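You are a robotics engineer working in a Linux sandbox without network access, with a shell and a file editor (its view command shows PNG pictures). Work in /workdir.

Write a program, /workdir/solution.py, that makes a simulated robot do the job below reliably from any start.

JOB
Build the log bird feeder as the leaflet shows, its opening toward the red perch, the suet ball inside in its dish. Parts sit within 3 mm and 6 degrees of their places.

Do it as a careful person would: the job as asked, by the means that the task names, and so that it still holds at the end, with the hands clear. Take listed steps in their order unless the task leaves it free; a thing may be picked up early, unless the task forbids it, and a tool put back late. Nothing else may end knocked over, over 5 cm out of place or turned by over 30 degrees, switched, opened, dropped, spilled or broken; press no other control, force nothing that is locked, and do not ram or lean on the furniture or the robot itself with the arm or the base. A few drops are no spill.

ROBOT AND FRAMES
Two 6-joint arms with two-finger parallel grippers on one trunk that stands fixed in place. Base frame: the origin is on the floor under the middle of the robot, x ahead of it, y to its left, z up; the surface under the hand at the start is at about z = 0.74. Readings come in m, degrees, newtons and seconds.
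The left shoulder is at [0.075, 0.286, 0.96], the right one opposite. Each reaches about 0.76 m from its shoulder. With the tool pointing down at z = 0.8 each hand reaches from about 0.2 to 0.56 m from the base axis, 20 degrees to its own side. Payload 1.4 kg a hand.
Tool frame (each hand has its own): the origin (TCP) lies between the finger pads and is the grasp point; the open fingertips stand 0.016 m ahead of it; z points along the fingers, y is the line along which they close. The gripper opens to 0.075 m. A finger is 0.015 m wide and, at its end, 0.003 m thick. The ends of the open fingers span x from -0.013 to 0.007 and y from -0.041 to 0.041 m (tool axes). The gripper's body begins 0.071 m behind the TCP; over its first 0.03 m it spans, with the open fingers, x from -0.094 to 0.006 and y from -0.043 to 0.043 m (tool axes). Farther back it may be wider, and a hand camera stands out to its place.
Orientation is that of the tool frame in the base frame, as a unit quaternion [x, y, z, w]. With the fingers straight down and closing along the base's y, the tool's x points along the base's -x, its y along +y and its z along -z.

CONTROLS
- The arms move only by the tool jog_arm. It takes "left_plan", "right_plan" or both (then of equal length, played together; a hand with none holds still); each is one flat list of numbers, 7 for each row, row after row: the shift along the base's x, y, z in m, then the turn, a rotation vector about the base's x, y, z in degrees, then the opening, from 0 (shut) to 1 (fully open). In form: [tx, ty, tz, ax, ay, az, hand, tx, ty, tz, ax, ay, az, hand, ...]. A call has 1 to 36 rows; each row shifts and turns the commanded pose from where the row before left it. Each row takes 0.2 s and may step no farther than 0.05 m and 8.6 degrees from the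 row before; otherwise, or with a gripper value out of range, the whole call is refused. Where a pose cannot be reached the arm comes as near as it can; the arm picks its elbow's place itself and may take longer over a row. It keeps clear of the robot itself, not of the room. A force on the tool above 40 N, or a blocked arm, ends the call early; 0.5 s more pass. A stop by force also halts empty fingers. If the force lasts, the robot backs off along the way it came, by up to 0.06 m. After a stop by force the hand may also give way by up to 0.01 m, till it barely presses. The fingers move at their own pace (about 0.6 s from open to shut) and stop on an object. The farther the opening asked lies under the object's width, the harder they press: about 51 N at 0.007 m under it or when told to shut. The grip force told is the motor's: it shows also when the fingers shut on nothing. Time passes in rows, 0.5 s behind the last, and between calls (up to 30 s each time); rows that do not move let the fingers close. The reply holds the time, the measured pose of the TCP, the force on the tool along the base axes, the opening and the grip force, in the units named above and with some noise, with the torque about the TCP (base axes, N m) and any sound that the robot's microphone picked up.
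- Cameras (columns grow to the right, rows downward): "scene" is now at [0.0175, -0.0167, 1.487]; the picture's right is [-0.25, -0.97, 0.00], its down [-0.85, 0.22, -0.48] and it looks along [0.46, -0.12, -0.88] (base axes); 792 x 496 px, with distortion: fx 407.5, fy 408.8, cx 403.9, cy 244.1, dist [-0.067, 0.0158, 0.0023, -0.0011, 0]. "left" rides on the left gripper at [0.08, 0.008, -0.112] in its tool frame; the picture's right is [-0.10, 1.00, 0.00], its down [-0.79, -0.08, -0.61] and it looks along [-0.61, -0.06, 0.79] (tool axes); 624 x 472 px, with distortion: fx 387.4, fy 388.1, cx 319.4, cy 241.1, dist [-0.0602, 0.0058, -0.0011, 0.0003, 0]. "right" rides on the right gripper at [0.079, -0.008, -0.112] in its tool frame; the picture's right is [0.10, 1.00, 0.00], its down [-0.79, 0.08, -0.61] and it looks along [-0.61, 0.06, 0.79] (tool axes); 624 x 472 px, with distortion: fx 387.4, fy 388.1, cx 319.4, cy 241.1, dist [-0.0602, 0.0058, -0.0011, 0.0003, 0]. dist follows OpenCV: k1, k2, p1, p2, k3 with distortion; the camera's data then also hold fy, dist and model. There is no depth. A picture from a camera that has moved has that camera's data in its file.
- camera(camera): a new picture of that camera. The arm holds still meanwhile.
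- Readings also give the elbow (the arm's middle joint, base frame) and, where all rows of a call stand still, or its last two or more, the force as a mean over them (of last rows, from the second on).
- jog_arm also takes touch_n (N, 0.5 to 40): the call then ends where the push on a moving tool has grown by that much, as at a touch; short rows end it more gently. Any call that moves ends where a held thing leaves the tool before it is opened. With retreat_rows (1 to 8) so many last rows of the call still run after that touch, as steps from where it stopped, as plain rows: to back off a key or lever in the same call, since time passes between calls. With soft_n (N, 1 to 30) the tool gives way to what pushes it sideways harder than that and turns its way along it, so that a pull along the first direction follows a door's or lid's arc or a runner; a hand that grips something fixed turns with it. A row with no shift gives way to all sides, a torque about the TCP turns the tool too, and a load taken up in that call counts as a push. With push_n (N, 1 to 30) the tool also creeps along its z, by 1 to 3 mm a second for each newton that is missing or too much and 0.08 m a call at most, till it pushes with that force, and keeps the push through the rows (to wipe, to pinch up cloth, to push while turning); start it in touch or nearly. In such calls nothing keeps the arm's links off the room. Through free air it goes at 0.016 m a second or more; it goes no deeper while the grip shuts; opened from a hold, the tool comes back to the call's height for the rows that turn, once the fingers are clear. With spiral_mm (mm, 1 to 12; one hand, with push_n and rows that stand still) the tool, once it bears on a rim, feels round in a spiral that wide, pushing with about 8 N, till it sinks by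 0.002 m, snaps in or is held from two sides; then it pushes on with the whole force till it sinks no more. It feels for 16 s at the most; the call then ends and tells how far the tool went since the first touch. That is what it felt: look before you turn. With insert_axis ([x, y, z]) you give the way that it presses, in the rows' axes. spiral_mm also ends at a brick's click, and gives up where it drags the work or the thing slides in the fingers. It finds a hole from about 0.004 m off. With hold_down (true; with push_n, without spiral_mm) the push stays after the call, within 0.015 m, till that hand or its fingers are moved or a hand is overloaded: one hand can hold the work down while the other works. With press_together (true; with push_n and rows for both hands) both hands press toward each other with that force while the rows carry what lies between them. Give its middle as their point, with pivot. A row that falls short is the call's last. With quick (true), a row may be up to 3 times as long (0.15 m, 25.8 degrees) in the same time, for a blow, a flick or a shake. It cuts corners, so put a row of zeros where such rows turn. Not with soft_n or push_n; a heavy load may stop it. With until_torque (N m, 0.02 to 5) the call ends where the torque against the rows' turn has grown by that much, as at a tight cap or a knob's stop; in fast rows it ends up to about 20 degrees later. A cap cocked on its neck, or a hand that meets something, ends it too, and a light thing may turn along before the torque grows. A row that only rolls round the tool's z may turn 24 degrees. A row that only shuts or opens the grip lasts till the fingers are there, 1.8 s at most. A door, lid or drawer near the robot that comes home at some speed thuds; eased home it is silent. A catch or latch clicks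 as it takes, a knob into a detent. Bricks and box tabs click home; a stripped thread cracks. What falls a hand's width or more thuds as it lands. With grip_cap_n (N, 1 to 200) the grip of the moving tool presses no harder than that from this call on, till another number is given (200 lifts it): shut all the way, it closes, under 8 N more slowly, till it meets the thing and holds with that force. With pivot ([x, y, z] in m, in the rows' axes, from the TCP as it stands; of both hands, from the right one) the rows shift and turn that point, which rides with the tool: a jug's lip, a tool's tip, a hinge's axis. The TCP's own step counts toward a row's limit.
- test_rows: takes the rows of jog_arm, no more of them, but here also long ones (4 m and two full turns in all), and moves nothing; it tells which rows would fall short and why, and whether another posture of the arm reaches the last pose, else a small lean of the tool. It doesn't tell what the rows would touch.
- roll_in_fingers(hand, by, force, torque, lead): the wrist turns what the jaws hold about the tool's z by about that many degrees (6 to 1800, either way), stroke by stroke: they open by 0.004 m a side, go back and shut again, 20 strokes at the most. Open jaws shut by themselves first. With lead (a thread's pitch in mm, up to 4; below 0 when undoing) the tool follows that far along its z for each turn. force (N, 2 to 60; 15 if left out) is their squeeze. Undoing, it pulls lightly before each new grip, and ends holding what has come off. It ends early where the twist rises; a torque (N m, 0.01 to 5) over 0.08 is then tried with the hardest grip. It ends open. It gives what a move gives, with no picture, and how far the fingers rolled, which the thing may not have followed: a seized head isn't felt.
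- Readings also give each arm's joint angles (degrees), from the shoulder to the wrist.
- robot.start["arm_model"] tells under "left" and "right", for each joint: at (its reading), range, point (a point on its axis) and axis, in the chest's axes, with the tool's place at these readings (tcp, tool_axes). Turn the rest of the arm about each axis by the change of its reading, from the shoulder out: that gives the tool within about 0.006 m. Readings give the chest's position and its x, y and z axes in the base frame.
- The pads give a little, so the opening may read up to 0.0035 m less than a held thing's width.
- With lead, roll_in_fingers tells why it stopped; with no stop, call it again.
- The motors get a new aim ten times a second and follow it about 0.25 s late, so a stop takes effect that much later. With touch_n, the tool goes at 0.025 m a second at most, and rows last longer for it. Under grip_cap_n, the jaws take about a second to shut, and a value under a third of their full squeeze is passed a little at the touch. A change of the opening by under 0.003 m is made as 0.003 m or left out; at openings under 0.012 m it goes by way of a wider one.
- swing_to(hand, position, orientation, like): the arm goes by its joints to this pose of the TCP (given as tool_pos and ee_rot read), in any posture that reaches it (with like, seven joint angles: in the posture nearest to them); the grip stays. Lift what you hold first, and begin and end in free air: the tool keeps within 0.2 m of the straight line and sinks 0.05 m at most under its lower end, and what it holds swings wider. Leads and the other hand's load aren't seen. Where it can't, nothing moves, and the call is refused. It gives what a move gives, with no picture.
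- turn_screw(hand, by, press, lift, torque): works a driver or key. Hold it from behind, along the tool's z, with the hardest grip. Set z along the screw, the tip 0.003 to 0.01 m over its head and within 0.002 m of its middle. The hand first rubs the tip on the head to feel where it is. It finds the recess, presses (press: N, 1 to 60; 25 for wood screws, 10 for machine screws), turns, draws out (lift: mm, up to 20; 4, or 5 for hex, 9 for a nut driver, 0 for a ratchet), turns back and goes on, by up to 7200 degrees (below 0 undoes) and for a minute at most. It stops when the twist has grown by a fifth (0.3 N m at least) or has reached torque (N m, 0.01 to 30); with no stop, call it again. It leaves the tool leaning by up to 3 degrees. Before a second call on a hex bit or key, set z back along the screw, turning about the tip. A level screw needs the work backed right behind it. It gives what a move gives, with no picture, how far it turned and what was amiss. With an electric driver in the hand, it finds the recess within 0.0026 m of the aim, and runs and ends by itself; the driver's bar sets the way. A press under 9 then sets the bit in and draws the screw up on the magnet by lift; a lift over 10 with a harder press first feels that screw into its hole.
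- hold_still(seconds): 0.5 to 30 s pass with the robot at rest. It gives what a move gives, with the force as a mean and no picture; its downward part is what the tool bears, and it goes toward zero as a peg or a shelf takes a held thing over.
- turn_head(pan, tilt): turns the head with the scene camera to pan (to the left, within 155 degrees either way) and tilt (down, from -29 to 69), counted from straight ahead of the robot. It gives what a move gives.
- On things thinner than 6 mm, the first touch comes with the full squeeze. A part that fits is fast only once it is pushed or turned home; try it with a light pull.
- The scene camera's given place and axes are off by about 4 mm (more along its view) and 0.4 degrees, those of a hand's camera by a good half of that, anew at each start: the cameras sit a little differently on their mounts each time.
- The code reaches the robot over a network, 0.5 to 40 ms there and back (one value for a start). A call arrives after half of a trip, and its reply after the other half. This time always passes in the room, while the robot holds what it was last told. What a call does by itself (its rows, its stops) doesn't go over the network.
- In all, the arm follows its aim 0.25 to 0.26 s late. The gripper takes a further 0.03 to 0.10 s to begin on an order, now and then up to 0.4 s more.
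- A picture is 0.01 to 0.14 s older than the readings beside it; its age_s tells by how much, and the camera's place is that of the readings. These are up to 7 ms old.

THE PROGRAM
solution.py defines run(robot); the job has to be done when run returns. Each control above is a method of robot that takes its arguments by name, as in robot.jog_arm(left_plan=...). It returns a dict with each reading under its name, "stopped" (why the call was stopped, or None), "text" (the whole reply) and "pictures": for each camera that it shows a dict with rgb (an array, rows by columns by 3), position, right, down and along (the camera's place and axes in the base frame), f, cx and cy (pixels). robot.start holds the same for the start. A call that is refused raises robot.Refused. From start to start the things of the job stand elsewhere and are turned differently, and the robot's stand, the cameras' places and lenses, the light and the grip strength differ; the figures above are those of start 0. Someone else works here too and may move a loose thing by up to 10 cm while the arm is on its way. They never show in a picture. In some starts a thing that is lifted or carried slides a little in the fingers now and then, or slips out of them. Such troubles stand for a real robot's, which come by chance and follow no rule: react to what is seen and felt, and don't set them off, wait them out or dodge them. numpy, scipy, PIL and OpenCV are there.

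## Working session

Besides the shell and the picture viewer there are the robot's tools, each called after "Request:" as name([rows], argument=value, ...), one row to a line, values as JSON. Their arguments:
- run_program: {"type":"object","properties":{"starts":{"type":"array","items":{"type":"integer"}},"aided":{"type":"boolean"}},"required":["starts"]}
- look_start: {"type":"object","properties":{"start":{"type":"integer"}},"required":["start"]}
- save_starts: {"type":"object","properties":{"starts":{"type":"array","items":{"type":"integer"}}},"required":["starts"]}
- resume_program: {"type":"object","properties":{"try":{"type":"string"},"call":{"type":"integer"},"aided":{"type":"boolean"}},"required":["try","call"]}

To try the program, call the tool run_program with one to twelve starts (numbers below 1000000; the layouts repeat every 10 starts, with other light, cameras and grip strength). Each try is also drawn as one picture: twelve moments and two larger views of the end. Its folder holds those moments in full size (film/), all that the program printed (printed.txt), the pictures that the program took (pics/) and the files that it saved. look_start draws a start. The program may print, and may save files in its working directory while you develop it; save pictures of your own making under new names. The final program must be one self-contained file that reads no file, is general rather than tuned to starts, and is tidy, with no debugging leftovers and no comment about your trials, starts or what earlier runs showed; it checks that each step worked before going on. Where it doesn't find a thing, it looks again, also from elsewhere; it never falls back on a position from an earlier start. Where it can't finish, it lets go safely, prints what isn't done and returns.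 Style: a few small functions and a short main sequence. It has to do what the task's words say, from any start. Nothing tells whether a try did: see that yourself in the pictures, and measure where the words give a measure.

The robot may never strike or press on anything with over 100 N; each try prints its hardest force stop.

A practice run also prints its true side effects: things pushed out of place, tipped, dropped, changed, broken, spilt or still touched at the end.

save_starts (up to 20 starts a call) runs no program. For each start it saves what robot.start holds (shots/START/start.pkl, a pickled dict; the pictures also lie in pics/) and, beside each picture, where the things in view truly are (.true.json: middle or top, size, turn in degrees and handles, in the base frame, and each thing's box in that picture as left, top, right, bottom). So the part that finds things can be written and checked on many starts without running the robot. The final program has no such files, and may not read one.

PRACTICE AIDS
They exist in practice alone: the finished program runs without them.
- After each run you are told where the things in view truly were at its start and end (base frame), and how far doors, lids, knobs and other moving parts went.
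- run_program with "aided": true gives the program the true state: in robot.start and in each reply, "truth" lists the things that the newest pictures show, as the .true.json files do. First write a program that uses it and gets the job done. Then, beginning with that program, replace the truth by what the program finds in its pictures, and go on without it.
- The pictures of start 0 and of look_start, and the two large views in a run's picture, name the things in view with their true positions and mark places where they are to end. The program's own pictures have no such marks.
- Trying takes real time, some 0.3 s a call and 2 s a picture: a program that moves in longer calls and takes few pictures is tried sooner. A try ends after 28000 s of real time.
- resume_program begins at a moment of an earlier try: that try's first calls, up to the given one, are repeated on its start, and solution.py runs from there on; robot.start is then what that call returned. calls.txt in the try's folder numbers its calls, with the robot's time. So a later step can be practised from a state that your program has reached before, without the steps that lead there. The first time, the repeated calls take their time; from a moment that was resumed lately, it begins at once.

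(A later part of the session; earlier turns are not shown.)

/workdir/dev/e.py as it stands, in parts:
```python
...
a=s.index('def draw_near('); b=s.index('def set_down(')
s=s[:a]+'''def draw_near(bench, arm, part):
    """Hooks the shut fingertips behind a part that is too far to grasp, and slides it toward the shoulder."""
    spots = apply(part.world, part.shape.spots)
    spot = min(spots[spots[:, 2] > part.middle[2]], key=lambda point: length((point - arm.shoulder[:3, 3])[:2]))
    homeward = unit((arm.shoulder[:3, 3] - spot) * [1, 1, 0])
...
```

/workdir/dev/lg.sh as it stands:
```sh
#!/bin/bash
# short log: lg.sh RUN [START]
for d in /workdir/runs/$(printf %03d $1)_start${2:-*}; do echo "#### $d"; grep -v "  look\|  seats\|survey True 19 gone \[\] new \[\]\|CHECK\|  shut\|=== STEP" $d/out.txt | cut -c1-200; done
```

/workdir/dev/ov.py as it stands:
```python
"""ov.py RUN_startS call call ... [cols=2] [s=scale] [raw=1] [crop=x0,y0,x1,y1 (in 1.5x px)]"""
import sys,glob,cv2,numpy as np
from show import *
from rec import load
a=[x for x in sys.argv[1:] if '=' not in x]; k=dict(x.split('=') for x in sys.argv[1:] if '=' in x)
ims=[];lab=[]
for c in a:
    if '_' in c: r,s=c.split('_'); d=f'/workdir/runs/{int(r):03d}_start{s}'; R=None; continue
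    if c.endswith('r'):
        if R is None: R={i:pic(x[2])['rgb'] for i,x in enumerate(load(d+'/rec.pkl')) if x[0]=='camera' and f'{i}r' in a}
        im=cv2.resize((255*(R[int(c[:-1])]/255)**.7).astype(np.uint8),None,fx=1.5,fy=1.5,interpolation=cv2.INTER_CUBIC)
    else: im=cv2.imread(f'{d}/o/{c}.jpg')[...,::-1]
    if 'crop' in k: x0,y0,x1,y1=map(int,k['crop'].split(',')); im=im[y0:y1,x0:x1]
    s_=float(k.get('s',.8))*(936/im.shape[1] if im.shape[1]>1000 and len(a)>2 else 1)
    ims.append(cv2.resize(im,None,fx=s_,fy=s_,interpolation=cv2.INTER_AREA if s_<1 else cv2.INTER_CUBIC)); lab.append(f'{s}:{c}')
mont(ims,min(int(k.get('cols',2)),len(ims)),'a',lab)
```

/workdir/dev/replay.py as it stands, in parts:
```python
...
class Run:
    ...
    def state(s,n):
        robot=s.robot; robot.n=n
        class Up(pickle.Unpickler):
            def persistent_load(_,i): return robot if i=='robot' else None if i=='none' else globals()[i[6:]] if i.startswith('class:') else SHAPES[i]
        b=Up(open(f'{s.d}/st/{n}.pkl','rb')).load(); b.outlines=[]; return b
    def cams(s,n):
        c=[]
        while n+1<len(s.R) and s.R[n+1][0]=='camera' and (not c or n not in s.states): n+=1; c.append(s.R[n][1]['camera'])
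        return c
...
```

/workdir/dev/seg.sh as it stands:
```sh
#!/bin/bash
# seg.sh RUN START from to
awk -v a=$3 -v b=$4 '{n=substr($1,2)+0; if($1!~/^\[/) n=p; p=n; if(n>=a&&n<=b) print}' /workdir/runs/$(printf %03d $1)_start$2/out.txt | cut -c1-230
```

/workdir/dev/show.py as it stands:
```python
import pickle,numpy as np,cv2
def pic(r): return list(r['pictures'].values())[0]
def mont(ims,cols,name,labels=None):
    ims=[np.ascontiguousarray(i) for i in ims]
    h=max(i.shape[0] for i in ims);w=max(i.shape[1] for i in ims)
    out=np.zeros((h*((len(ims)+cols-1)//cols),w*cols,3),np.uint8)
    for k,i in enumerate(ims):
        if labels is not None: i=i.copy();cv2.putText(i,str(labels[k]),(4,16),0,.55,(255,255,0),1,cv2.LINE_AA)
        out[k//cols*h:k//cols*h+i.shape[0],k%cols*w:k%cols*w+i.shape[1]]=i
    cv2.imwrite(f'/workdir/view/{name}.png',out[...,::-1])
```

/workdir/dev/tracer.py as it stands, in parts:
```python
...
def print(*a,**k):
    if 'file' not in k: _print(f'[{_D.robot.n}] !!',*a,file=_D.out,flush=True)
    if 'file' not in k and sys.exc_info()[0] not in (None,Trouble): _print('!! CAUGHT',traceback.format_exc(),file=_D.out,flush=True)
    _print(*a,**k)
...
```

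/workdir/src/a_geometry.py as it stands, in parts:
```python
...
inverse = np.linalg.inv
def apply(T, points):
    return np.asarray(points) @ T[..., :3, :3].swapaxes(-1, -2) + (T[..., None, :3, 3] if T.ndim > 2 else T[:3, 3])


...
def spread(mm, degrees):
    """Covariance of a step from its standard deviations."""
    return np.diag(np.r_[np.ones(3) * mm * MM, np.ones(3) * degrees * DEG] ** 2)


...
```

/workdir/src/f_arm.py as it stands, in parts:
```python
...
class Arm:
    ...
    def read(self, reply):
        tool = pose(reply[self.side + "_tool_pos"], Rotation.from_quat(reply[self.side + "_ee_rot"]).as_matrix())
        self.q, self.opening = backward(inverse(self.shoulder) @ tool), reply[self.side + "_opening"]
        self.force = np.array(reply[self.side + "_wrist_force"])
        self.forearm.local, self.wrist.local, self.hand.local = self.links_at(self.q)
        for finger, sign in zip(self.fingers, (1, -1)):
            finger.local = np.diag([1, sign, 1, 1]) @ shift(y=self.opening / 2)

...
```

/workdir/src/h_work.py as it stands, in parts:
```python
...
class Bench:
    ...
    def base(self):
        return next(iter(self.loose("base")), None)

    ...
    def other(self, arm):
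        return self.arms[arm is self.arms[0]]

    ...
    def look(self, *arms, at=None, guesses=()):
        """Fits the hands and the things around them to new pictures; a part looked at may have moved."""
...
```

```bash
cd /workdir/dev; cat sg.sh; ./lg.sh 26 2000 | cut -c1-150 | head -90
```

```text
#!/bin/bash
/workdir/dev/seg.sh $@ | sed 's/ d([^)]*)//g; s/ look//; s/ [0-9]*s\]/]/; s/ [0-9.]*$//' | cut -c1-170
#### /workdir/runs/026_start2000
[3 20s] survey False 18 gone [] new 18
[5 27s] survey True 19 gone [] new [('stub', '(411 -561 740)', np.float64(1.0))]
[14 40s] MOUNT right (1.4 0.6 0.3 0.2 -0.2 -0.2)
[27 58s] MOUNT left (-1.2 -1.6 -2.6 0.1 -0.1 -0.2)
[34 69s] PICK dish right (651 -105 766) tilt34 lean0 c0.6 at(-0 0 19) w53 o69 mis0 q(19 69 48 25 5 10)
[44 85s] SEAT dish right (509 -207 789) tilt35 lean0 q(11 32 114 -4 11 20)
[102] !! Trouble: the dish does not go into its seat
[108 219s] DOWN dish right (286 -551 764) tilt36 lean0 q(-38 27 129 15 -36 -74)
[115 234s] PICK dish right (282 -548 768) tilt3 lean0 c0.4 at(-1 -2 20) w53 o65 mis0 q(-48 32 114 28 -2 9)
[123 248s] DOWN dish right (338 -290 761) tilt3 lean-0 q(-3 19 138 21 -3 -100)
[130 263s] PICK dish right (341 -289 768) tilt3 lean0 c0.4 at(-1 -2 20) w53 o65 mis0 q(-3 19 137 22 -3 -100)
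[138 278s] SEAT dish right (506 -205 789) tilt0 lean-0 q(13 58 61 57 -1 -9)
[155 321s] PICK ball right (638 -427 769) tilt27 lean-0 c0.6 at(-0 0 22) w40 o56 mis0 q(-10 68 48 37 -13 -19)
[167 339s] DOWN ball right (348 -381 767) tilt27 lean0 q(-7 23 130 27 -28 -92)
[174 353s] PICK ball right (343 -383 770) tilt1 lean-0 c0.4 at(-0 0 22) w40 o65 mis0 q(-7 26 126 27 -2 60)
[182 367s] SEAT ball right (510 -206 803) tilt1 lean0 q(11 58 58 62 0 -22)
[202 405s] PICK cross right (336 -84 766) tilt6 lean-0 c1.0 at(0 -0 18) w18 o38 mis0 q(38 34 110 28 -3 -32)
[210 421s] SEAT cross right (506 -140 800) tilt6 lean0 q(20 55 62 54 -2 -16)
[236 488s] PICK cross left (489 220 770) tilt4 lean0 c0.5 at(-17 0 22) w18 o37 mis0 q(-8 51 79 44 -2 12)
[246 506s] DOWN cross left (345 -84 768) tilt4 lean-0 q(-56 59 64 52 -6 -44)
[253 524s] PICK cross right (341 -104 763) tilt5 lean-0 c1.0 at(7 0 15) w18 o42 mis0 q(44 40 103 38 -3 39)
[261 540s] SEAT cross right (500 -270 796) tilt5 lean0 q(5 59 59 65 -0 -1)
[290 626s] PICK long right (353 -458 766) tilt2 lean-0 c0.7 at(-34 0 19) w18 o41 mis0 q(-26 33 113 30 -1 24)
[298 639s] SEAT long right (553 -239 819) tilt3 lean-0 q(13 57 57 63 2 82)
[321 699s] PICK stub right (413 -563 763) tilt3 lean0 c0.4 at(-0 -1 15) w50 o69 mis0 q(-44 42 98 35 1 -103)
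[329 712s] SEAT stub right (462 -140 814) tilt4 lean0 q(21 53 66 61 2 -16)
[349 763s] PICK stub right (499 -587 763) tilt11 lean0 c0.4 at(0 -1 15) w50 o72 mis0 q(-34 64 54 48 -6 -16)
[357 776s] SEAT stub right (463 -271 817) tilt11 lean1 q(6 33 99 34 -1 -1)
[374 818s] PICK cross right (391 26 766) tilt6 lean-0 c1.0 at(-1 -0 18) w18 o33 mis0 q(44 55 71 48 -5 -57)
[382 837s] SEAT cross right (508 -140 835) tilt6 lean-0 q(20 54 58 60 -2 -16)
[405 907s] PICK cross right (630 -215 767) tilt38 lean0 c3.6 at(-39 0 20) w18 o38 mis0 q(17 77 30 59 -37 -69)
[407 915s]   REFIT cross (-17.3 -1.8 -0.0 0.0 -0.0 -3.6)
[407] !! Trouble: the cross is not where it was
[411 923s] survey True 19 gone [] new [('cross', '(652 -252 740)', np.float64(1.0))]
[416 941s]   LOCATE cross ('(649 -252 756)', 'up', '(-0.0 -0.0 1.0)', 'flat') 3s
[416 942s] PICK cross right (636 -233 768) tilt18 lean13 c4.9 at(23 -0 20) w18 o45 mis12 q(6 67 49 44 -7 -60)
[426 970s]   REFIT cross (-2.0 0.0 -7.4 0.0 -0.4 0.1)
[426 971s] DOWN cross right (292 -527 761) tilt12 lean-0 q(-47 26 124 20 -12 -51)
[433 988s] PICK cross right (286 -544 766) tilt2 lean0 c1.0 at(9 -0 18) w18 o32 mis0 q(-55 32 114 31 -1 -45)
[435 993s]   REFIT cross (-47.1 34.5 -0.0 0.0 0.0 0.5)
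[435] !! Trouble: the cross is not where it was
[439 998s] survey True 19 gone [] new [('cross', '(233 -588 740)', np.float64(1.0))]
[444 1009s]   LOCATE cross ('(235 -589 755)', 'up', '(0.0 0.0 1.0)', 'flat') 3s
[444 1009s] PICK cross right (242 -560 764) tilt43 lean1 c0.8 at(-25 -0 18) w18 o35 mis0 q(-42 20 147 -15 -39 -49)
[452 1024s] SEAT cross right (479 -270 837) tilt41 lean-0 q(7 16 129 -8 -5 -1)
[472 1083s] PICK long right (475 -406 767) tilt2 lean-0 c0.7 at(-34 0 19) w18 o35 mis0 q(-11 50 82 44 -1 26)
[480 1100s] SEAT long right (553 -238 855) tilt2 lean-0 q(13 55 51 70 1 81)
[503 1174s] PICK long right (246 -305 771) tilt15 lean-0 c1.1 at(-5 0 24) w18 o35 mis0 q(25 16 148 23 -13 58)
[513 1193s] SEAT long right (463 -204 858) tilt14 lean0 q(3 31 96 49 14 -90)
[530 1250s] PICK gable left (573 76 760) tilt49 lean0 c0.8 at(-2 0 14) w18 o30 mis0 q(-13 60 72 21 -47 -56)
[538 1272s] SEAT gable left (501 -140 865) tilt49 lean0 q(-52 61 46 35 35 41)
[558 1334s] PICK gable left (676 53 773) tilt57 lean6 c6.0 at(4 0 28) w18 o55 mis21 q(-13 77 42 17 -45 -43)
[567 1360s] DOWN gable left (396 -18 769) tilt57 lean0 q(-29 55 82 45 -60 -94)
[574 1380s] PICK gable right (376 -47 779) tilt4 lean-0 c0.6 at(-25 0 31) w18 o39 mis0 q(42 44 88 40 2 20)
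[582 1394s] SEAT gable right (486 -270 885) tilt5 lean0 q(5 39 73 60 -1 -1)
[605 1458s] PICK ridge right (513 -510 761) tilt7 lean-0 c1.1 at(16 0 13) w14 o35 mis0 q(-24 63 58 51 1 28)
[613 1472s] SEAT ridge right (508 -220 901) tilt7 lean0 q(14 42 64 70 6 79)
[630 1524s] PICK roof left (341 181 767) tilt5 lean0 c1.5 at(10 -13 19) w12 o24 mis0 q(-27 26 125 24 -6 -50)
[640 1542s] taker (430 -57 1003) tilt27 lean26 (26 20 80 52 13 -47) at (-91 10 3)
[640 1542s] HAND roof left (428 18 916) tilt59 lean25 q(-16 44 85 60 -61 107)
[660 1604s] SEAT roof right (548 -301 883) tilt75 lean63 q(-20 47 99 -6 69 -57)
[680 1670s] PICK roof right (503 -669 768) tilt27 lean-0 c2.6 at(53 -13 21) w12 o32 mis0 q(-43 66 50 41 16 46)
[688 1683s] SEAT roof right (434 -261 894) tilt37 lean-26 q(2 2 129 19 26 93)
[708 1746s] PICK turret right (726 -540 781) tilt61 lean4 c4.0 at(-2 0 36) w28 o59 mis6 q(-13 80 37 4 -34 -21)
[710] !! Trouble: the turret is not where it was
[714 1758s] survey True 19 gone [] new [('turret', '(731 -548 740)', np.float64(1.0))]
[719 1772s]   LOCATE turret ('(724 -541 776)', 'up', '(0.0 0.0 1.0)', 'propped') 3s
[719 1773s] PICK turret right (716 -530 781) tilt61 lean0 c3.1 at(-7 0 33) w28 o50 mis0 q(-11 81 35 9 -40 -22)
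[723] !! Trouble: the turret is not where it was
[727 1788s] survey True 19 gone [] new [('turret', '(731 -548 740)', np.float64(1.0))]
[732 1801s]   LOCATE turret ('(727 -542 776)', 'up', '(0.0 0.0 1.0)', 'propped') 3s
[732 1801s] PICK turret right (719 -530 778) tilt63 lean1 c3.7 at(-8 0 30) w28 o48 mis0 q(-11 81 38 4 -40 -21)
[738] !! Trouble: the turret is not where it was
[742 1818s] survey True 19 gone [] new [('turret', '(731 -548 740)', np.float64(1.0))]
[747 1832s]   LOCATE turret ('(724 -540 773)', 'up', '(0.0 0.0 1.0)', 'flat') 3s
[747 1833s] PICK turret right (716 -529 779) tilt60 lean3 c4.5 at(-7 0 33) w28 o54 mis8 q(-13 74 49 -2 -30 -18)
[755 1847s] SEAT turret right (493 -205 948) tilt60 lean-0 q(19 2 129 -13 -17 -6)
[804 1981s]   REFIT turret (-1.8 2.3 -5.5 -6.6 -1.5 -0.4)
[807 1989s]   REFIT turret (-8.5 1.7 -2.2 2.4 2.6 -1.7)
[810 1995s]   REFIT turret (-4.9 3.2 3.0 6.0 -1.5 1.2)
[810] !! Trouble: the turret does not sit right
[817 2007s] survey False 18 gone [] new []
[819 2010s] survey False 18 gone [] new []
[821 2012s] survey False 18 gone [] new []
[827 2029s]   LOCATE turret ('(464 -205 899)', 'up', '(-1.0 -0.0 -0.3)', 'propped') 4s
[827 2029s] PICK turret right (463 -205 913) tilt63 lean0 c1.0 at(-7 0 25) w28 o41 mis0 q(22 -0 143 -27 -20 -7)
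[837 2053s] SEAT turret right (509 -219 938) tilt47 lean0 q(-8 45 70 71 45 -73)
[854 2111s]   REFIT turret (-1.5 1.3 -4.8 -2.8 -0.2 -0.0)
[857 2119s]   REFIT turret (-1.5 4.8 -2.6 -8.1 -3.5 -1.0)
```

```bash
cd /workdir/dev; cat seg.sh; ./seg.sh 26 2000 10 66 | cut -c1-230; ./seg.sh 26 2000 747 790 | cut -c1-230; python ov.py 26_2000 36 52 56 710 759 762 cols=3 s=0.66
```

```text
#!/bin/bash
# seg.sh RUN START from to
awk -v a=$3 -v b=$4 '{n=substr($1,2)+0; if($1!~/^\[/) n=p; p=n; if(n>=a&&n<=b) print}' /workdir/runs/$(printf %03d $1)_start$2/out.txt | cut -c1-230
[14 40s] MOUNT right (1.4 0.6 0.3 0.2 -0.2 -0.2)
[16 42s]   look r sup.70 d(-3.8 -4.7 1.8 -0.8 3.2 3.9) F(3 -0 -1) 0.8
[18 45s]   look r sup.59 d(-5.7 0.2 0.2 -1.2 -0.9 1.4) F(-3 0 2) 0.3
[20 48s]   look r sup.60 d(2.2 -2.8 2.1 0.6 0.4 -2.5) F(4 2 0) 0.3
[27 58s] MOUNT left (-1.2 -1.6 -2.6 0.1 -0.1 -0.2)
[29 60s]   look l sup.75 d(-4.8 2.5 2.5 -2.4 2.3 0.9) F(4 -2 0) 0.8
[31 62s]   look l sup.62 d(-1.3 3.3 0.3 -0.8 -0.4 1.9) F(-0 1 1) 0.3
[33 65s]   look l sup.74 d(-1.0 -4.2 1.8 0.4 0.5 -3.3) F(4 -2 -1) 0.5
[34 68s] === STEP 0 dish
[34 69s] PICK dish right (651 -105 766) tilt34 lean0 c0.6 at(-0 0 19) w53 o69 mis0 q(19 69 48 25 5 10)
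[36 75s]   look r sup.48 d(0.4 6.6 -3.4 -0.1 0.4 1.2) part.44/86 err(-21.7 7.9 -41.1 -0.7 0.8 0.8) F(-1 0 2) 0.4
[38 77s]   look r sup.47 d(1.4 2.1 0.6 -0.1 0.2 -0.1) part.40/88 err(-25.7 2.5 -37.8 -0.1 0.3 -0.1) F(-1 0 1) 0.5
[40 79s]   look r sup.54 d(-1.8 -2.1 -0.2 0.2 -0.5 0.0) part.60/87 err(-0.1 -1.9 1.3 0.2 -0.6 -0.0) F(-2 -1 2) 0.1
[42 81s]   shut 51.8 14.6 F(5 2 4)
[44 85s]   look r sup.56 d(1.9 0.6 3.1 -0.2 0.1 -0.1) part.57/87 pinch(2.5 0.2 -1.8 0.1 0.9 -0.1) err(-2.5 -0.2 3.1 -0.1 -1.5 0.1) F(4 1 -3) 0.5
[44 85s] SEAT dish right (509 -207 789) tilt35 lean0 q(11 32 114 -4 11 20)
[48 98s]   look rl sup.51/.65 d(-9.0 -1.5 0.7 0.1 -2.0 -0.3) d(-0.4 0.2 1.4 0.0 -0.3 1.3) part.47/88,.52/20 pinch(3.0 0.1 -3.7 0.2 -0.4 -0.1) err(-2.3 -1.6 42.4 -0.7 -1.6 -1.0) F(-1 -0 0) 1.3
[51 104s]   look rl sup.49/.63 d(0.3 0.8 -0.4 -0.1 0.2 -0.1) d(-0.9 -0.4 0.0 0.0 -0.0 0.2) part.60/68,.20/14 pinch(3.6 0.1 -3.3 0.1 1.6 -0.0) err(-3.8 1.0 7.6 0.8 2.2 -0.4) F(0 1 2) 1.3
[54 109s]   look rl sup.47/.62 d(0.2 0.1 -0.0 -0.1 0.1 -0.0) d(-0.1 0.0 -0.0 0.0 0.0 0.0) part.52/71,.20/16 pinch(3.0 0.1 -3.8 0.2 -0.4 -0.1) err(0.5 0.3 9.1 -0.4 -1.9 0.1) F(-2 1 2) 1.2
[57 115s]   look rl sup.48/.64 d(-0.5 -1.6 -0.1 0.1 -0.3 0.1) d(0.0 -0.1 -0.1 -0.0 0.0 0.0) part.57/72,.15/18 pinch(3.6 0.1 -3.3 0.1 1.5 -0.1) err(3.0 -5.1 4.4 -0.2 0.9 0.0) F(-6 -1 7) 1.3
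[61 122s]   look rl sup.47/.63 d(0.5 -0.0 0.4 -0.1 0.2 0.1) d(-0.1 0.1 0.1 0.0 0.0 -0.0) part.51/73,.18/16 pinch(3.1 0.1 -3.9 0.2 -0.4 -0.1) err(0.1 -1.3 9.0 -0.7 -1.4 -0.2) F(-1 -0 1) 1.2
[64 127s]   look rl sup.48/.62 d(-0.3 -0.6 -0.1 0.1 -0.1 -0.1) d(-0.0 -0.1 -0.1 -0.0 0.0 0.0) part.57/71,.18/17 pinch(3.7 0.1 -3.4 0.1 1.5 -0.0) err(3.4 -3.0 4.4 -0.3 1.1 0.1) F(-6 -1 4) 1.2
[747 1832s]   LOCATE turret ('(724 -540 773)', 'up', '(0.0 0.0 1.0)', 'flat') 3s
[747 1832s] === STEP 16 turret
[747 1833s] PICK turret right (716 -529 779) tilt60 lean3 c4.5 at(-7 0 33) w28 o54 mis8 q(-13 74 49 -2 -30 -18)
[749 1839s]   look r sup.48 d(0.1 0.3 -0.8 -0.1 0.1 0.1) part.48/116 err(-41.3 5.1 -28.0 -0.8 -0.2 0.2) F(-1 -0 2) 0.4
[751 1841s]   look r sup.25 d(0.3 -0.8 0.3 -0.1 -0.1 0.1) part.25/143 err(1.6 -1.2 -1.1 0.3 -0.3 0.4) F(-2 -1 2) 0.2
[753 1844s]   shut 27.6 23.8 F(-3 1 2)
[755 1847s]   look r sup.14 d(0.0 0.3 -0.2 0.0 -0.1 -0.2) part.14/140 pinch(0.0 0.0 0.0 0.0 0.0 0.0) err(1.6 -0.0 -1.1 0.0 -0.3 0.0) F(1 -1 -3) 0.5
[755 1847s] SEAT turret right (493 -205 948) tilt60 lean-0 q(19 2 129 -13 -17 -6)
[759 1859s]   look rl sup.29/.60 d(-1.4 0.2 0.9 0.2 -0.2 -0.5) d(-0.6 -0.8 -0.5 -0.3 -0.3 -0.2) part.31/140,.62/26 pinch(-0.0 -0.2 0.0 0.1 1.3 -0.1) err(2.2 -4.2 45.9 -0.5 1.8 -0.8) F(3 1 1) 2.1
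[762 1865s]   look rl sup.32/.59 d(0.2 -0.5 -0.1 -0.2 -0.1 -0.1) d(3.2 -0.5 2.0 0.0 0.9 -0.1) part.33/139,.58/28 pinch(-0.7 -0.2 1.0 0.1 1.7 -0.1) err(1.0 -2.3 14.4 -0.3 1.1 0.5) F(-0 -1 2) 2.1
[765 1872s]   look rl sup.30/.59 d(0.4 0.1 -0.6 -0.2 -0.7 0.0) d(0.3 -0.0 0.4 -0.0 -0.1 -0.0) part.31/139,.62/28 pinch(-1.0 -0.2 1.8 0.1 1.8 -0.1) err(-0.7 -1.0 15.0 0.1 -0.8 0.1) F(-1 -1 2) 2.2
[768 1878s]   look rl sup.37/.58 d(-0.6 0.5 -0.7 0.0 -0.5 -0.2) d(0.1 -0.0 0.0 -0.0 -0.0 -0.0) part.34/138,.59/28 pinch(-0.7 -0.2 1.6 0.2 1.5 -0.1) err(0.4 1.5 17.5 -0.1 -0.7 -0.0) F(-1 -1 2) 2.2
[771 1884s]   look rl sup.37/.57 d(0.3 1.9 -0.3 -0.2 -0.2 -0.1) d(-0.0 -0.1 -0.2 -0.0 -0.0 0.0) part.34/138,.56/28 pinch(-0.8 -0.2 1.7 0.1 1.3 -0.1) err(0.4 1.9 14.9 0.1 -0.7 0.3) F(1 0 2) 2.2
[774 1891s]   look rl sup.30/.58 d(0.3 0.3 -0.1 -0.0 -0.0 0.2) d(0.2 -0.0 0.1 -0.0 -0.0 -0.0) part.35/138,.50/28 pinch(-0.8 -0.2 1.6 0.1 1.0 -0.1) err(-1.0 -0.4 15.3 0.1 -0.1 -0.2) F(-0 -0 2) 2.4
[777 1900s]   look rl sup.36/.58 d(-0.9 -0.4 0.4 0.2 0.4 0.1) d(0.1 -0.2 0.4 -0.0 -0.0 -0.0) part.31/138,.57/28 pinch(-1.0 -0.2 2.0 0.2 0.8 -0.1) err(9.5 1.0 12.2 0.8 -2.6 -0.7) F(-1 -0 5) 2.4
[781 1917s]   look rl sup.24/.57 d(0.6 -0.5 0.9 0.1 0.6 0.2) d(0.1 -0.0 0.0 -0.0 -0.0 -0.0) part.34/139,.55/27 pinch(-0.3 -0.2 0.6 0.1 1.2 -0.1) err(-2.6 0.7 16.3 0.3 1.3 -0.2) F(-0 -1 2) 2.6
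[784 1923s]   look rl sup.38/.58 d(0.3 0.6 -0.4 -0.1 0.2 -0.4) d(-0.1 0.2 0.3 0.0 0.0 0.0) part.35/138,.63/28 pinch(-1.0 -0.3 2.0 0.2 1.0 -0.1) err(2.3 -1.4 14.6 -0.4 -0.3 0.1) F(0 1 2) 2.3
[787 1930s]   look rl sup.38/.58 d(0.0 -0.8 0.5 0.1 0.0 -0.1) d(0.1 0.1 0.3 0.0 -0.0 -0.0) part.33/139,.64/29 pinch(-1.1 -0.3 2.1 0.2 1.6 -0.1) err(-0.4 0.2 16.8 -0.5 0.6 0.3) F(1 -0 2) 2.5
[790 1939s]   look rl sup.35/.57 d(-1.2 -0.4 1.2 0.1 0.6 -0.1) d(-0.4 0.2 -0.3 0.0 0.1 0.0) part.34/139,.64/28 pinch(-1.2 -0.2 2.3 0.1 1.4 -0.1) err(7.2 0.5 9.6 0.6 -1.6 -0.4) F(0 -1 3) 2.4[ WARN:0@0.020] global loadsave.cpp:275 findDecoder imread_('/workdir/runs/026_start2000/o/52.jpg'): can't open/read file: check file path/integrity
Traceback (most recent call last):
  File "/workdir/dev/ov.py", line 12, in <module>
    else: im=cv2.imread(f'{d}/o/{c}.jpg')[...,::-1]
             ~~~~~~~~~~~~~~~~~~~~~~~~~~~~^^^^^^^^^^
TypeError: 'NoneType' object is not subscriptable
```

View /workdir/view/a.png

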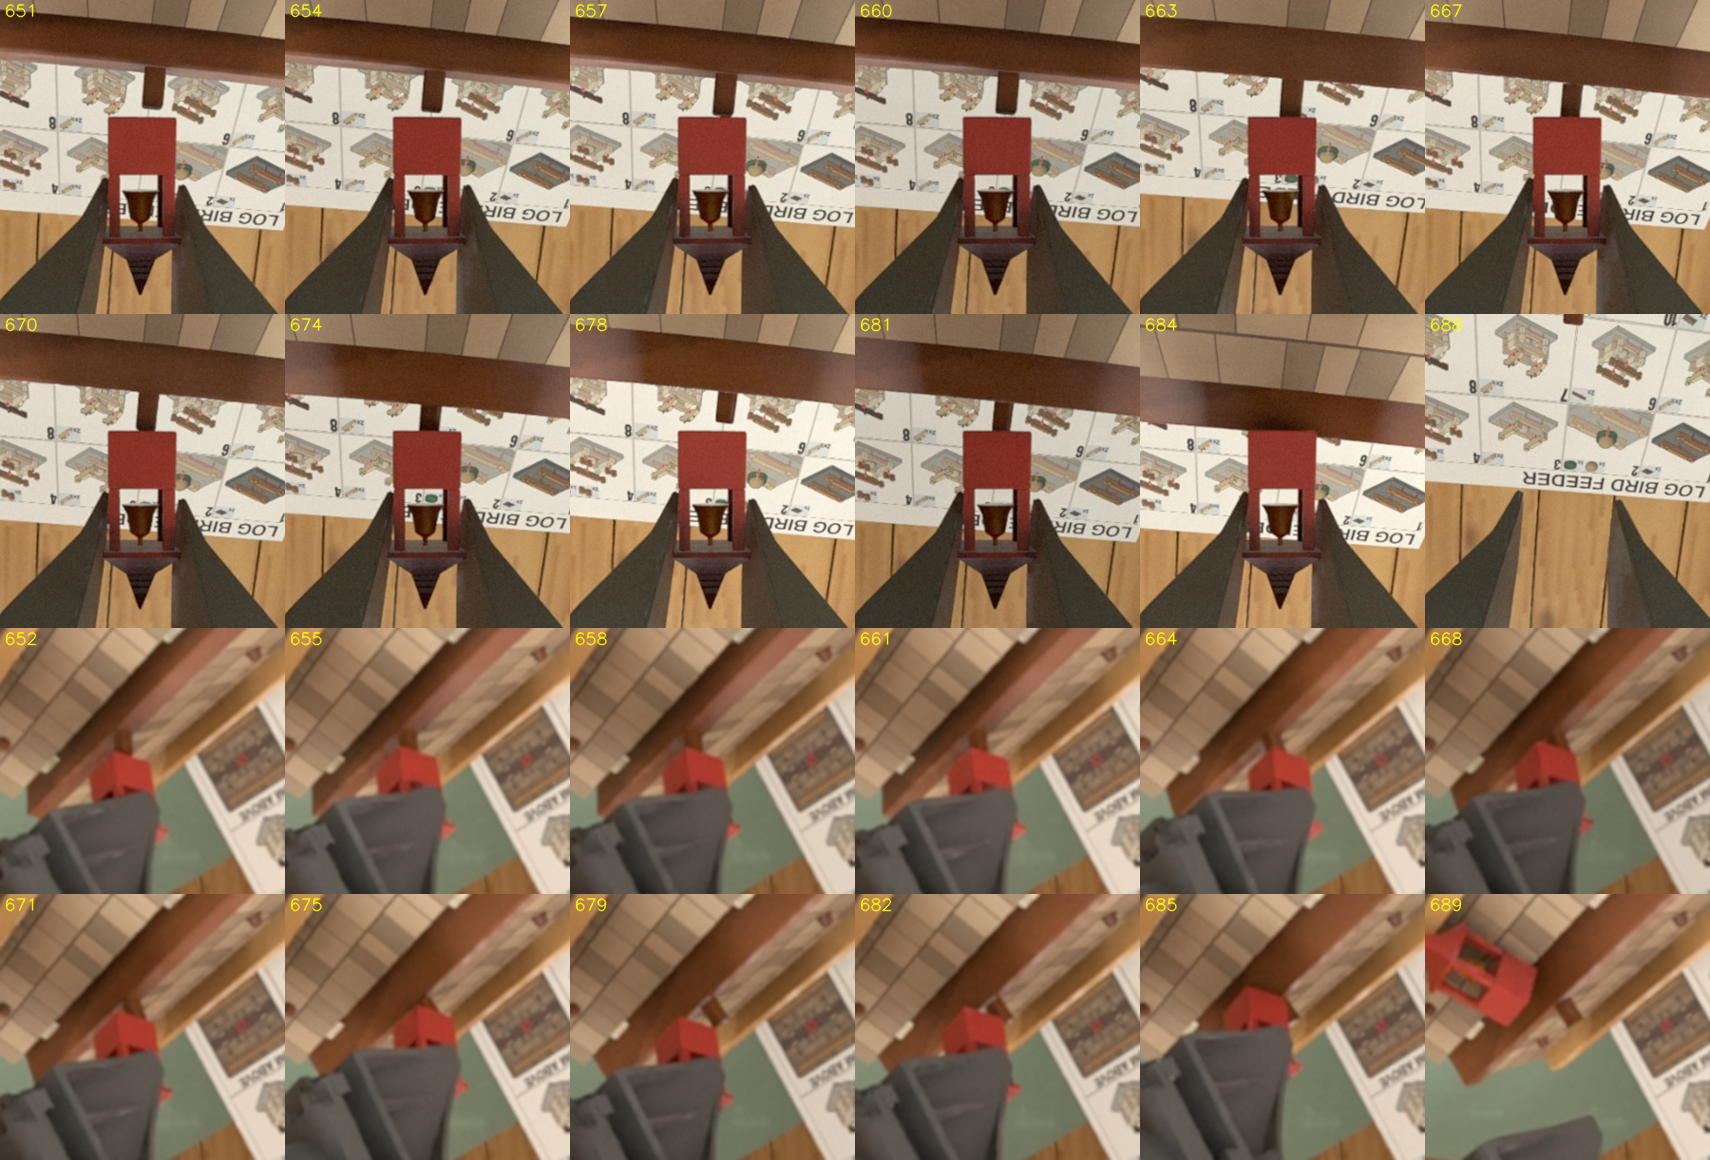

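```bash
cd /workdir/dev; python ov.py 26_2000 54 57 710 755 774 777 cols=3 s=0.62
```

```text
(no output)
```

View /workdir/view/a.png

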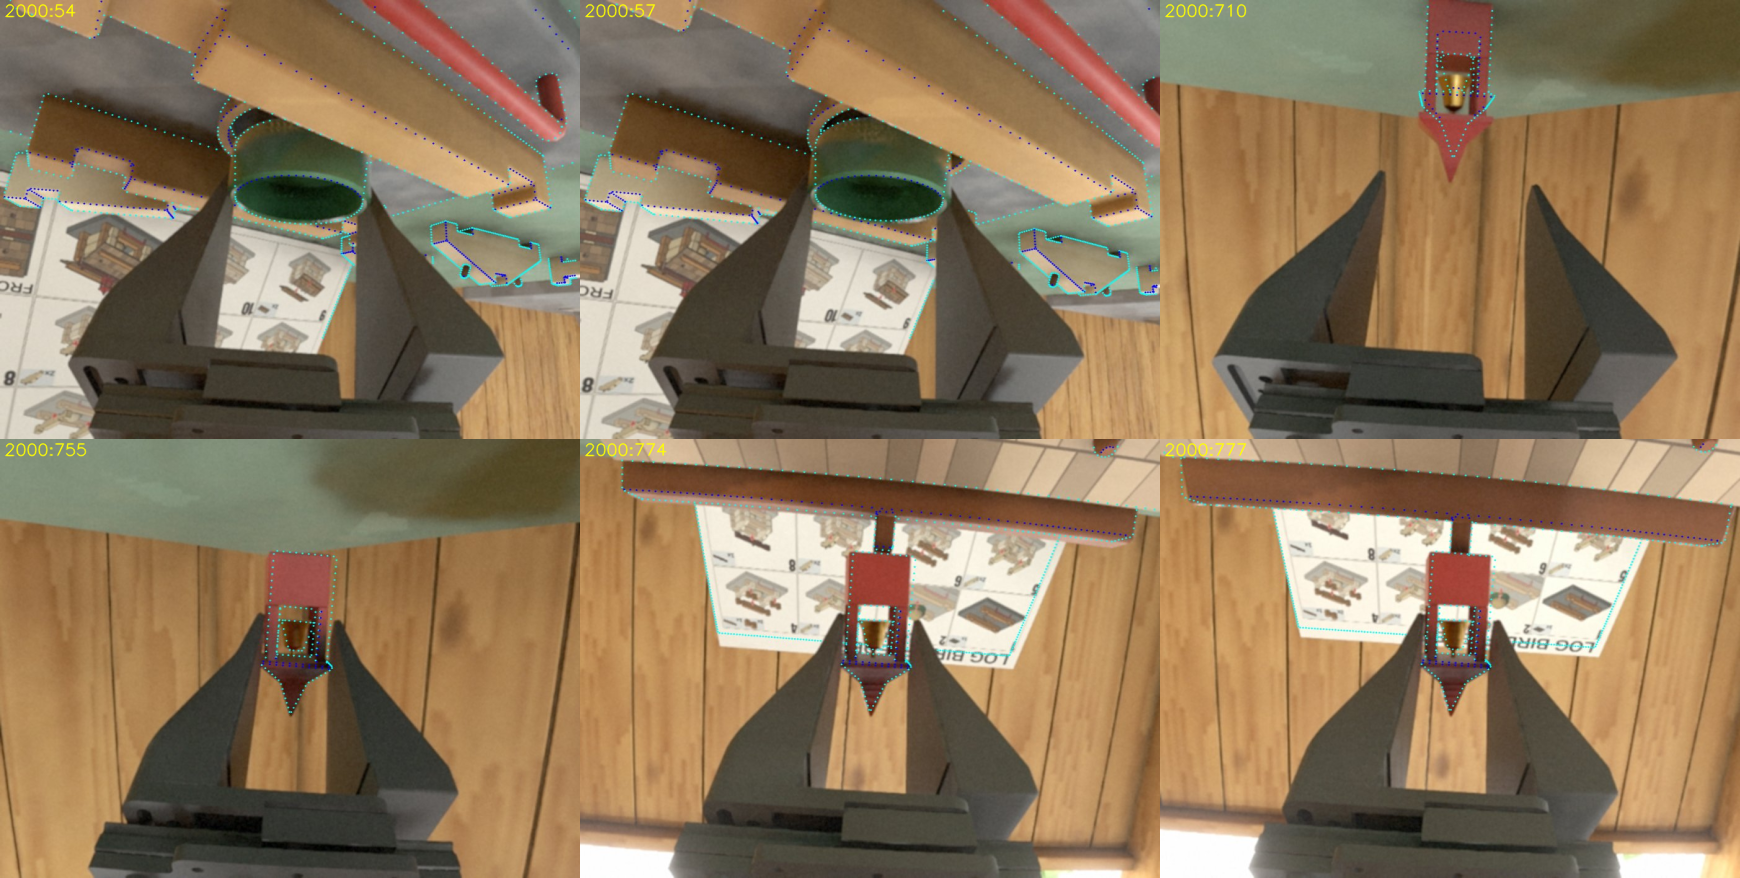

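```bash
cd /workdir/dev; export OMP_NUM_THREADS=1; nproc; cat > drift.py <<'E'
from replay import *
import re
from multiprocessing import Pool
def one(name):
    R=Run(name); L=open(R.d+'/out.txt').read().split('\n'); out=[name]
    for i,l in enumerate(L):
        if 'CHECK' in l:
            n=int(re.match(r'\[(\d+)',l).group(1))
            if n not in R.states: continue
            m=max(s for s in R.states if s<n); bb=R.state(m); arm=bb.holder; part=arm.held; step=bb.due
            bb.look(arm,bb.other(arm),at=None); rel=(apply(inverse(bb.base.world),part.middle)-apply(step.seat,part.shape.middle))*1e3
            b=R.state(n); parts=[t for t in b.things if t.parent is b.base]
            for p in parts:
                if p.kind not in('ball','dish'): p.prior=p.prior[0],spread([2,2,0.15],[0.6,0.2,0.7])
            arms=[[a for a in b.arms if a.side==s][0] for s in R.cams(n)]
            b.look(*arms)
            order=[*b.seated.values()]+[p for p in parts if p not in b.seated.values()]
            d=[(apply(p.local,p.shape.middle)-apply(p.prior[0],p.shape.middle))[1]*1e3 for p in order[2:]]
            out.append(f'{step.kind:6} {arm.side[0]} rel x{rel[1]:5.1f} y{-rel[0]:5.1f} z{rel[2]:4.1f} F{arm.force.round(0)} | '+' '.join(f'{x:4.1f}' for x in d))
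    return '\n'.join(out)
with Pool(4) as p:
    for o in p.map(one,sys.argv[1:]): print(o)
E
python drift.py 26_3005 26_2006 26_3003
```

```text
1
26_3005
dish   r rel x -1.5 y  0.0 z 1.5 F[6. 2. 7.] | 
ball   r rel x -0.2 y  0.6 z 7.6 F[-2. -0.  2.] | 
cross  r rel x  0.1 y  0.9 z 2.6 F[ 0. -0.  1.] |  0.6
cross  r rel x  0.7 y -0.0 z 2.3 F[-1.  1.  2.] |  0.6  0.6
long   r rel x -0.3 y  0.6 z 1.3 F[0. 1. 1.] |  0.2  0.5  0.0
stub   r rel x  0.7 y -0.5 z 1.5 F[ 0. -1.  2.] |  0.2  0.5  0.2  0.8
stub   r rel x  0.2 y  0.3 z 1.9 F[-2.  0.  3.] |  0.4  0.6  0.4  0.9 -0.0
cross  r rel x  0.2 y -0.3 z 2.6 F[ 7.  2. -1.] |  0.5  0.3  0.1  0.7 -0.0  0.1
cross  r rel x  0.1 y  1.3 z 3.4 F[-0. -1.  2.] |  0.1  0.8  0.0  0.6  0.1 -0.1  0.1
long   r rel x  1.6 y -1.0 z 3.9 F[8. 0. 0.] |  0.4  0.6  0.1  0.7 -0.3  0.2  0.2  0.6
long   r rel x  0.7 y -0.3 z 1.7 F[ 1. -1.  2.] |  0.7  0.6  0.3  0.6  0.1  0.3  0.2  0.7  0.6
gable  r rel x  1.2 y -0.6 z 4.1 F[-1.  1.  6.] |  0.7  0.7  1.1  1.0 -0.4  0.8 -0.1  1.1  0.9  1.4
gable  r rel x  0.5 y -0.2 z 1.7 F[0. 0. 1.] |  0.4  0.9 -1.0  0.8 -0.3  0.3  0.1  1.1  0.8  1.4  1.5
ridge  r rel x  0.7 y -0.4 z 2.1 F[-0.  0.  1.] |  0.6  0.7 -0.1  0.5 -0.2  0.7  0.4  1.2  0.9  0.9  1.3  0.9
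roof   r rel x  0.4 y -0.4 z 3.1 F[ 6. -4.  0.] |  0.4  0.6  0.4  0.9 -0.0  0.7  0.4  0.9  1.0  1.1  1.5  1.1  1.5
roof   r rel x  0.1 y  0.4 z 2.5 F[-0. -0.  2.] |  0.9  0.6  1.2  0.9  0.4  1.9  1.6  1.9  1.6  2.8  2.3  1.5  2.0  1.8
turret r rel x  0.5 y  0.8 z 2.4 F[-0.  0.  2.] | -0.3  0.7  0.1 -0.4  0.0  0.7  0.8  1.0  0.5  0.9  0.9  0.6  1.4  0.7  1.2
26_2006
dish   r rel x  3.2 y  0.5 z 3.0 F[-5.  0.  2.] | 
ball   r rel x  0.4 y -0.2 z 6.9 F[-1.  1.  2.] | 
cross  r rel x  0.7 y  0.8 z 0.3 F[-6. -1.  0.] |  0.7
cross  r rel x -0.6 y -0.1 z 0.7 F[-3.  1.  0.] |  0.5 -0.6
long   r rel x  0.1 y  0.3 z 2.1 F[-0. -1.  1.] |  0.6 -0.3  0.4
stub   r rel x  0.4 y  0.4 z 1.5 F[-0.  0.  2.] |  0.6 -0.4  0.7  0.6
stub   r rel x  0.3 y  0.2 z 0.8 F[-3.  0.  6.] |  0.7 -0.3  0.9  0.5  0.5
cross  r rel x  0.6 y  1.2 z 2.9 F[3. 1. 2.] |  0.9 -0.4  0.6  0.1  0.4 -0.3
cross  r rel x  0.4 y  0.0 z 1.8 F[0. 0. 2.] |  0.9 -0.1  0.7  0.0  0.4 -0.3  0.6
long   r rel x  0.7 y  0.9 z 2.3 F[ 8. -1. -1.] |  0.8  0.1  0.4  0.3  0.5  1.0  0.9  1.5
long   r rel x  0.7 y  0.7 z 2.1 F[-1.  0.  1.] |  0.8 -0.2  0.8  0.2  0.3  0.9  0.9  1.6  1.2
gable  l rel x  1.1 y  1.0 z 4.1 F[ 5. -8.  0.] |  0.6 -0.3  0.6  0.3  0.4  0.6  0.8  1.7  1.3  1.5
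gable  r rel x  1.6 y  0.9 z 2.7 F[ 6. -0.  0.] |  0.8 -0.0  0.6  0.1  0.1  1.0  0.8  1.7  1.2  1.7  2.0
ridge  r rel x  0.5 y  1.4 z 2.2 F[ 4.  1. -1.] |  0.8 -0.0  0.5  0.0 -0.2  1.0  0.7  1.5  1.0  1.3  1.7  1.6
roof   r rel x  0.6 y  0.9 z 1.6 F[0. 1. 2.] |  0.7 -0.1  1.0 -0.0  0.1  0.7  0.6  1.7  0.9  1.0  1.1  1.0  1.5
roof   r rel x -0.1 y  1.4 z 1.8 F[-1. -0.  1.] |  1.0  0.3  1.1  0.6  0.2  1.1  1.5  1.8  0.9  1.0  1.7  1.6  1.6  0.5
turret r rel x -0.1 y  0.4 z 1.3 F[-2.  0. -1.] |  0.4 -0.0  0.7 -0.2  0.0  0.6  0.0  1.2  0.6  0.2  0.1  0.6  1.1  0.1  0.7
26_3003
dish   r rel x  0.3 y -0.3 z 2.3 F[-2. -1.  5.] | 
ball   r rel x  0.7 y -2.8 z 6.7 F[ 0. -1.  1.] | 
cross  r rel x  0.4 y  0.6 z 1.8 F[-1. -0.  2.] |  0.8
cross  r rel x  0.6 y -0.1 z 0.3 F[-8. -1.  1.] |  0.7  0.5
long   r rel x -0.0 y -0.2 z 1.9 F[ 0. -0.  1.] |  0.8  0.5  0.5
stub   r rel x -0.3 y -0.3 z 3.4 F[0. 0. 6.] |  0.7  0.5  0.6  0.2
stub   r rel x  0.7 y  0.3 z 1.5 F[-0. -1.  2.] |  0.7  0.5  0.8 -0.1 -0.4
cross  r rel x  0.2 y -0.3 z 2.4 F[-1. -1.  2.] |  0.9  0.3  0.7  0.2 -0.3  0.8
cross  r rel x  0.9 y -0.0 z 1.5 F[0. 0. 2.] |  0.8  0.6  0.7  0.1  0.5  0.7  1.1
long   r rel x -0.0 y  0.8 z 0.8 F[3. 0. 1.] |  0.9  0.7  0.8 -0.0  0.7  0.5  0.9  1.3
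long   r rel x -0.1 y  1.2 z 3.1 F[-2. -1.  1.] |  1.1  0.5  0.9  0.5  0.2  0.6  0.4  1.2  1.0
gable  l rel x  1.2 y  0.2 z 3.6 F[-1.  0.  2.] |  0.5  0.4  0.5 -0.2  0.2  0.3  0.5  1.8  0.8  1.9
gable  r rel x  0.3 y  0.7 z 2.6 F[4. 1. 0.] |  0.6  0.7  0.5 -0.3  0.9  0.4  0.3  1.1  1.0  1.8  1.3
ridge  r rel x  0.9 y  0.6 z 2.0 F[7. 2. 1.] |  0.9  0.6  0.6 -0.1  0.1  0.5  0.4  1.3  0.9  1.8  1.0  1.6
roof   r rel x  1.0 y -0.1 z 3.0 F[0. 0. 1.] |  0.6  0.7  0.5  0.2  1.3  0.2  0.6  0.9  0.8  1.4  1.1  1.3  1.5
roof   r rel x  0.3 y -0.1 z 1.4 F[-1.  0.  2.] |  0.9  0.8  0.3  0.1  0.2  0.7  1.0  1.0  0.7  1.0  1.7  1.3  1.2  0.7
turret r rel x  0.4 y  0.8 z 1.5 F[6. 2. 1.] |  0.2  0.3 -0.0 -0.8  0.0 -0.0  0.0  0.6  0.2  0.3  0.3  0.8  0.5 -0.4  1.1
```

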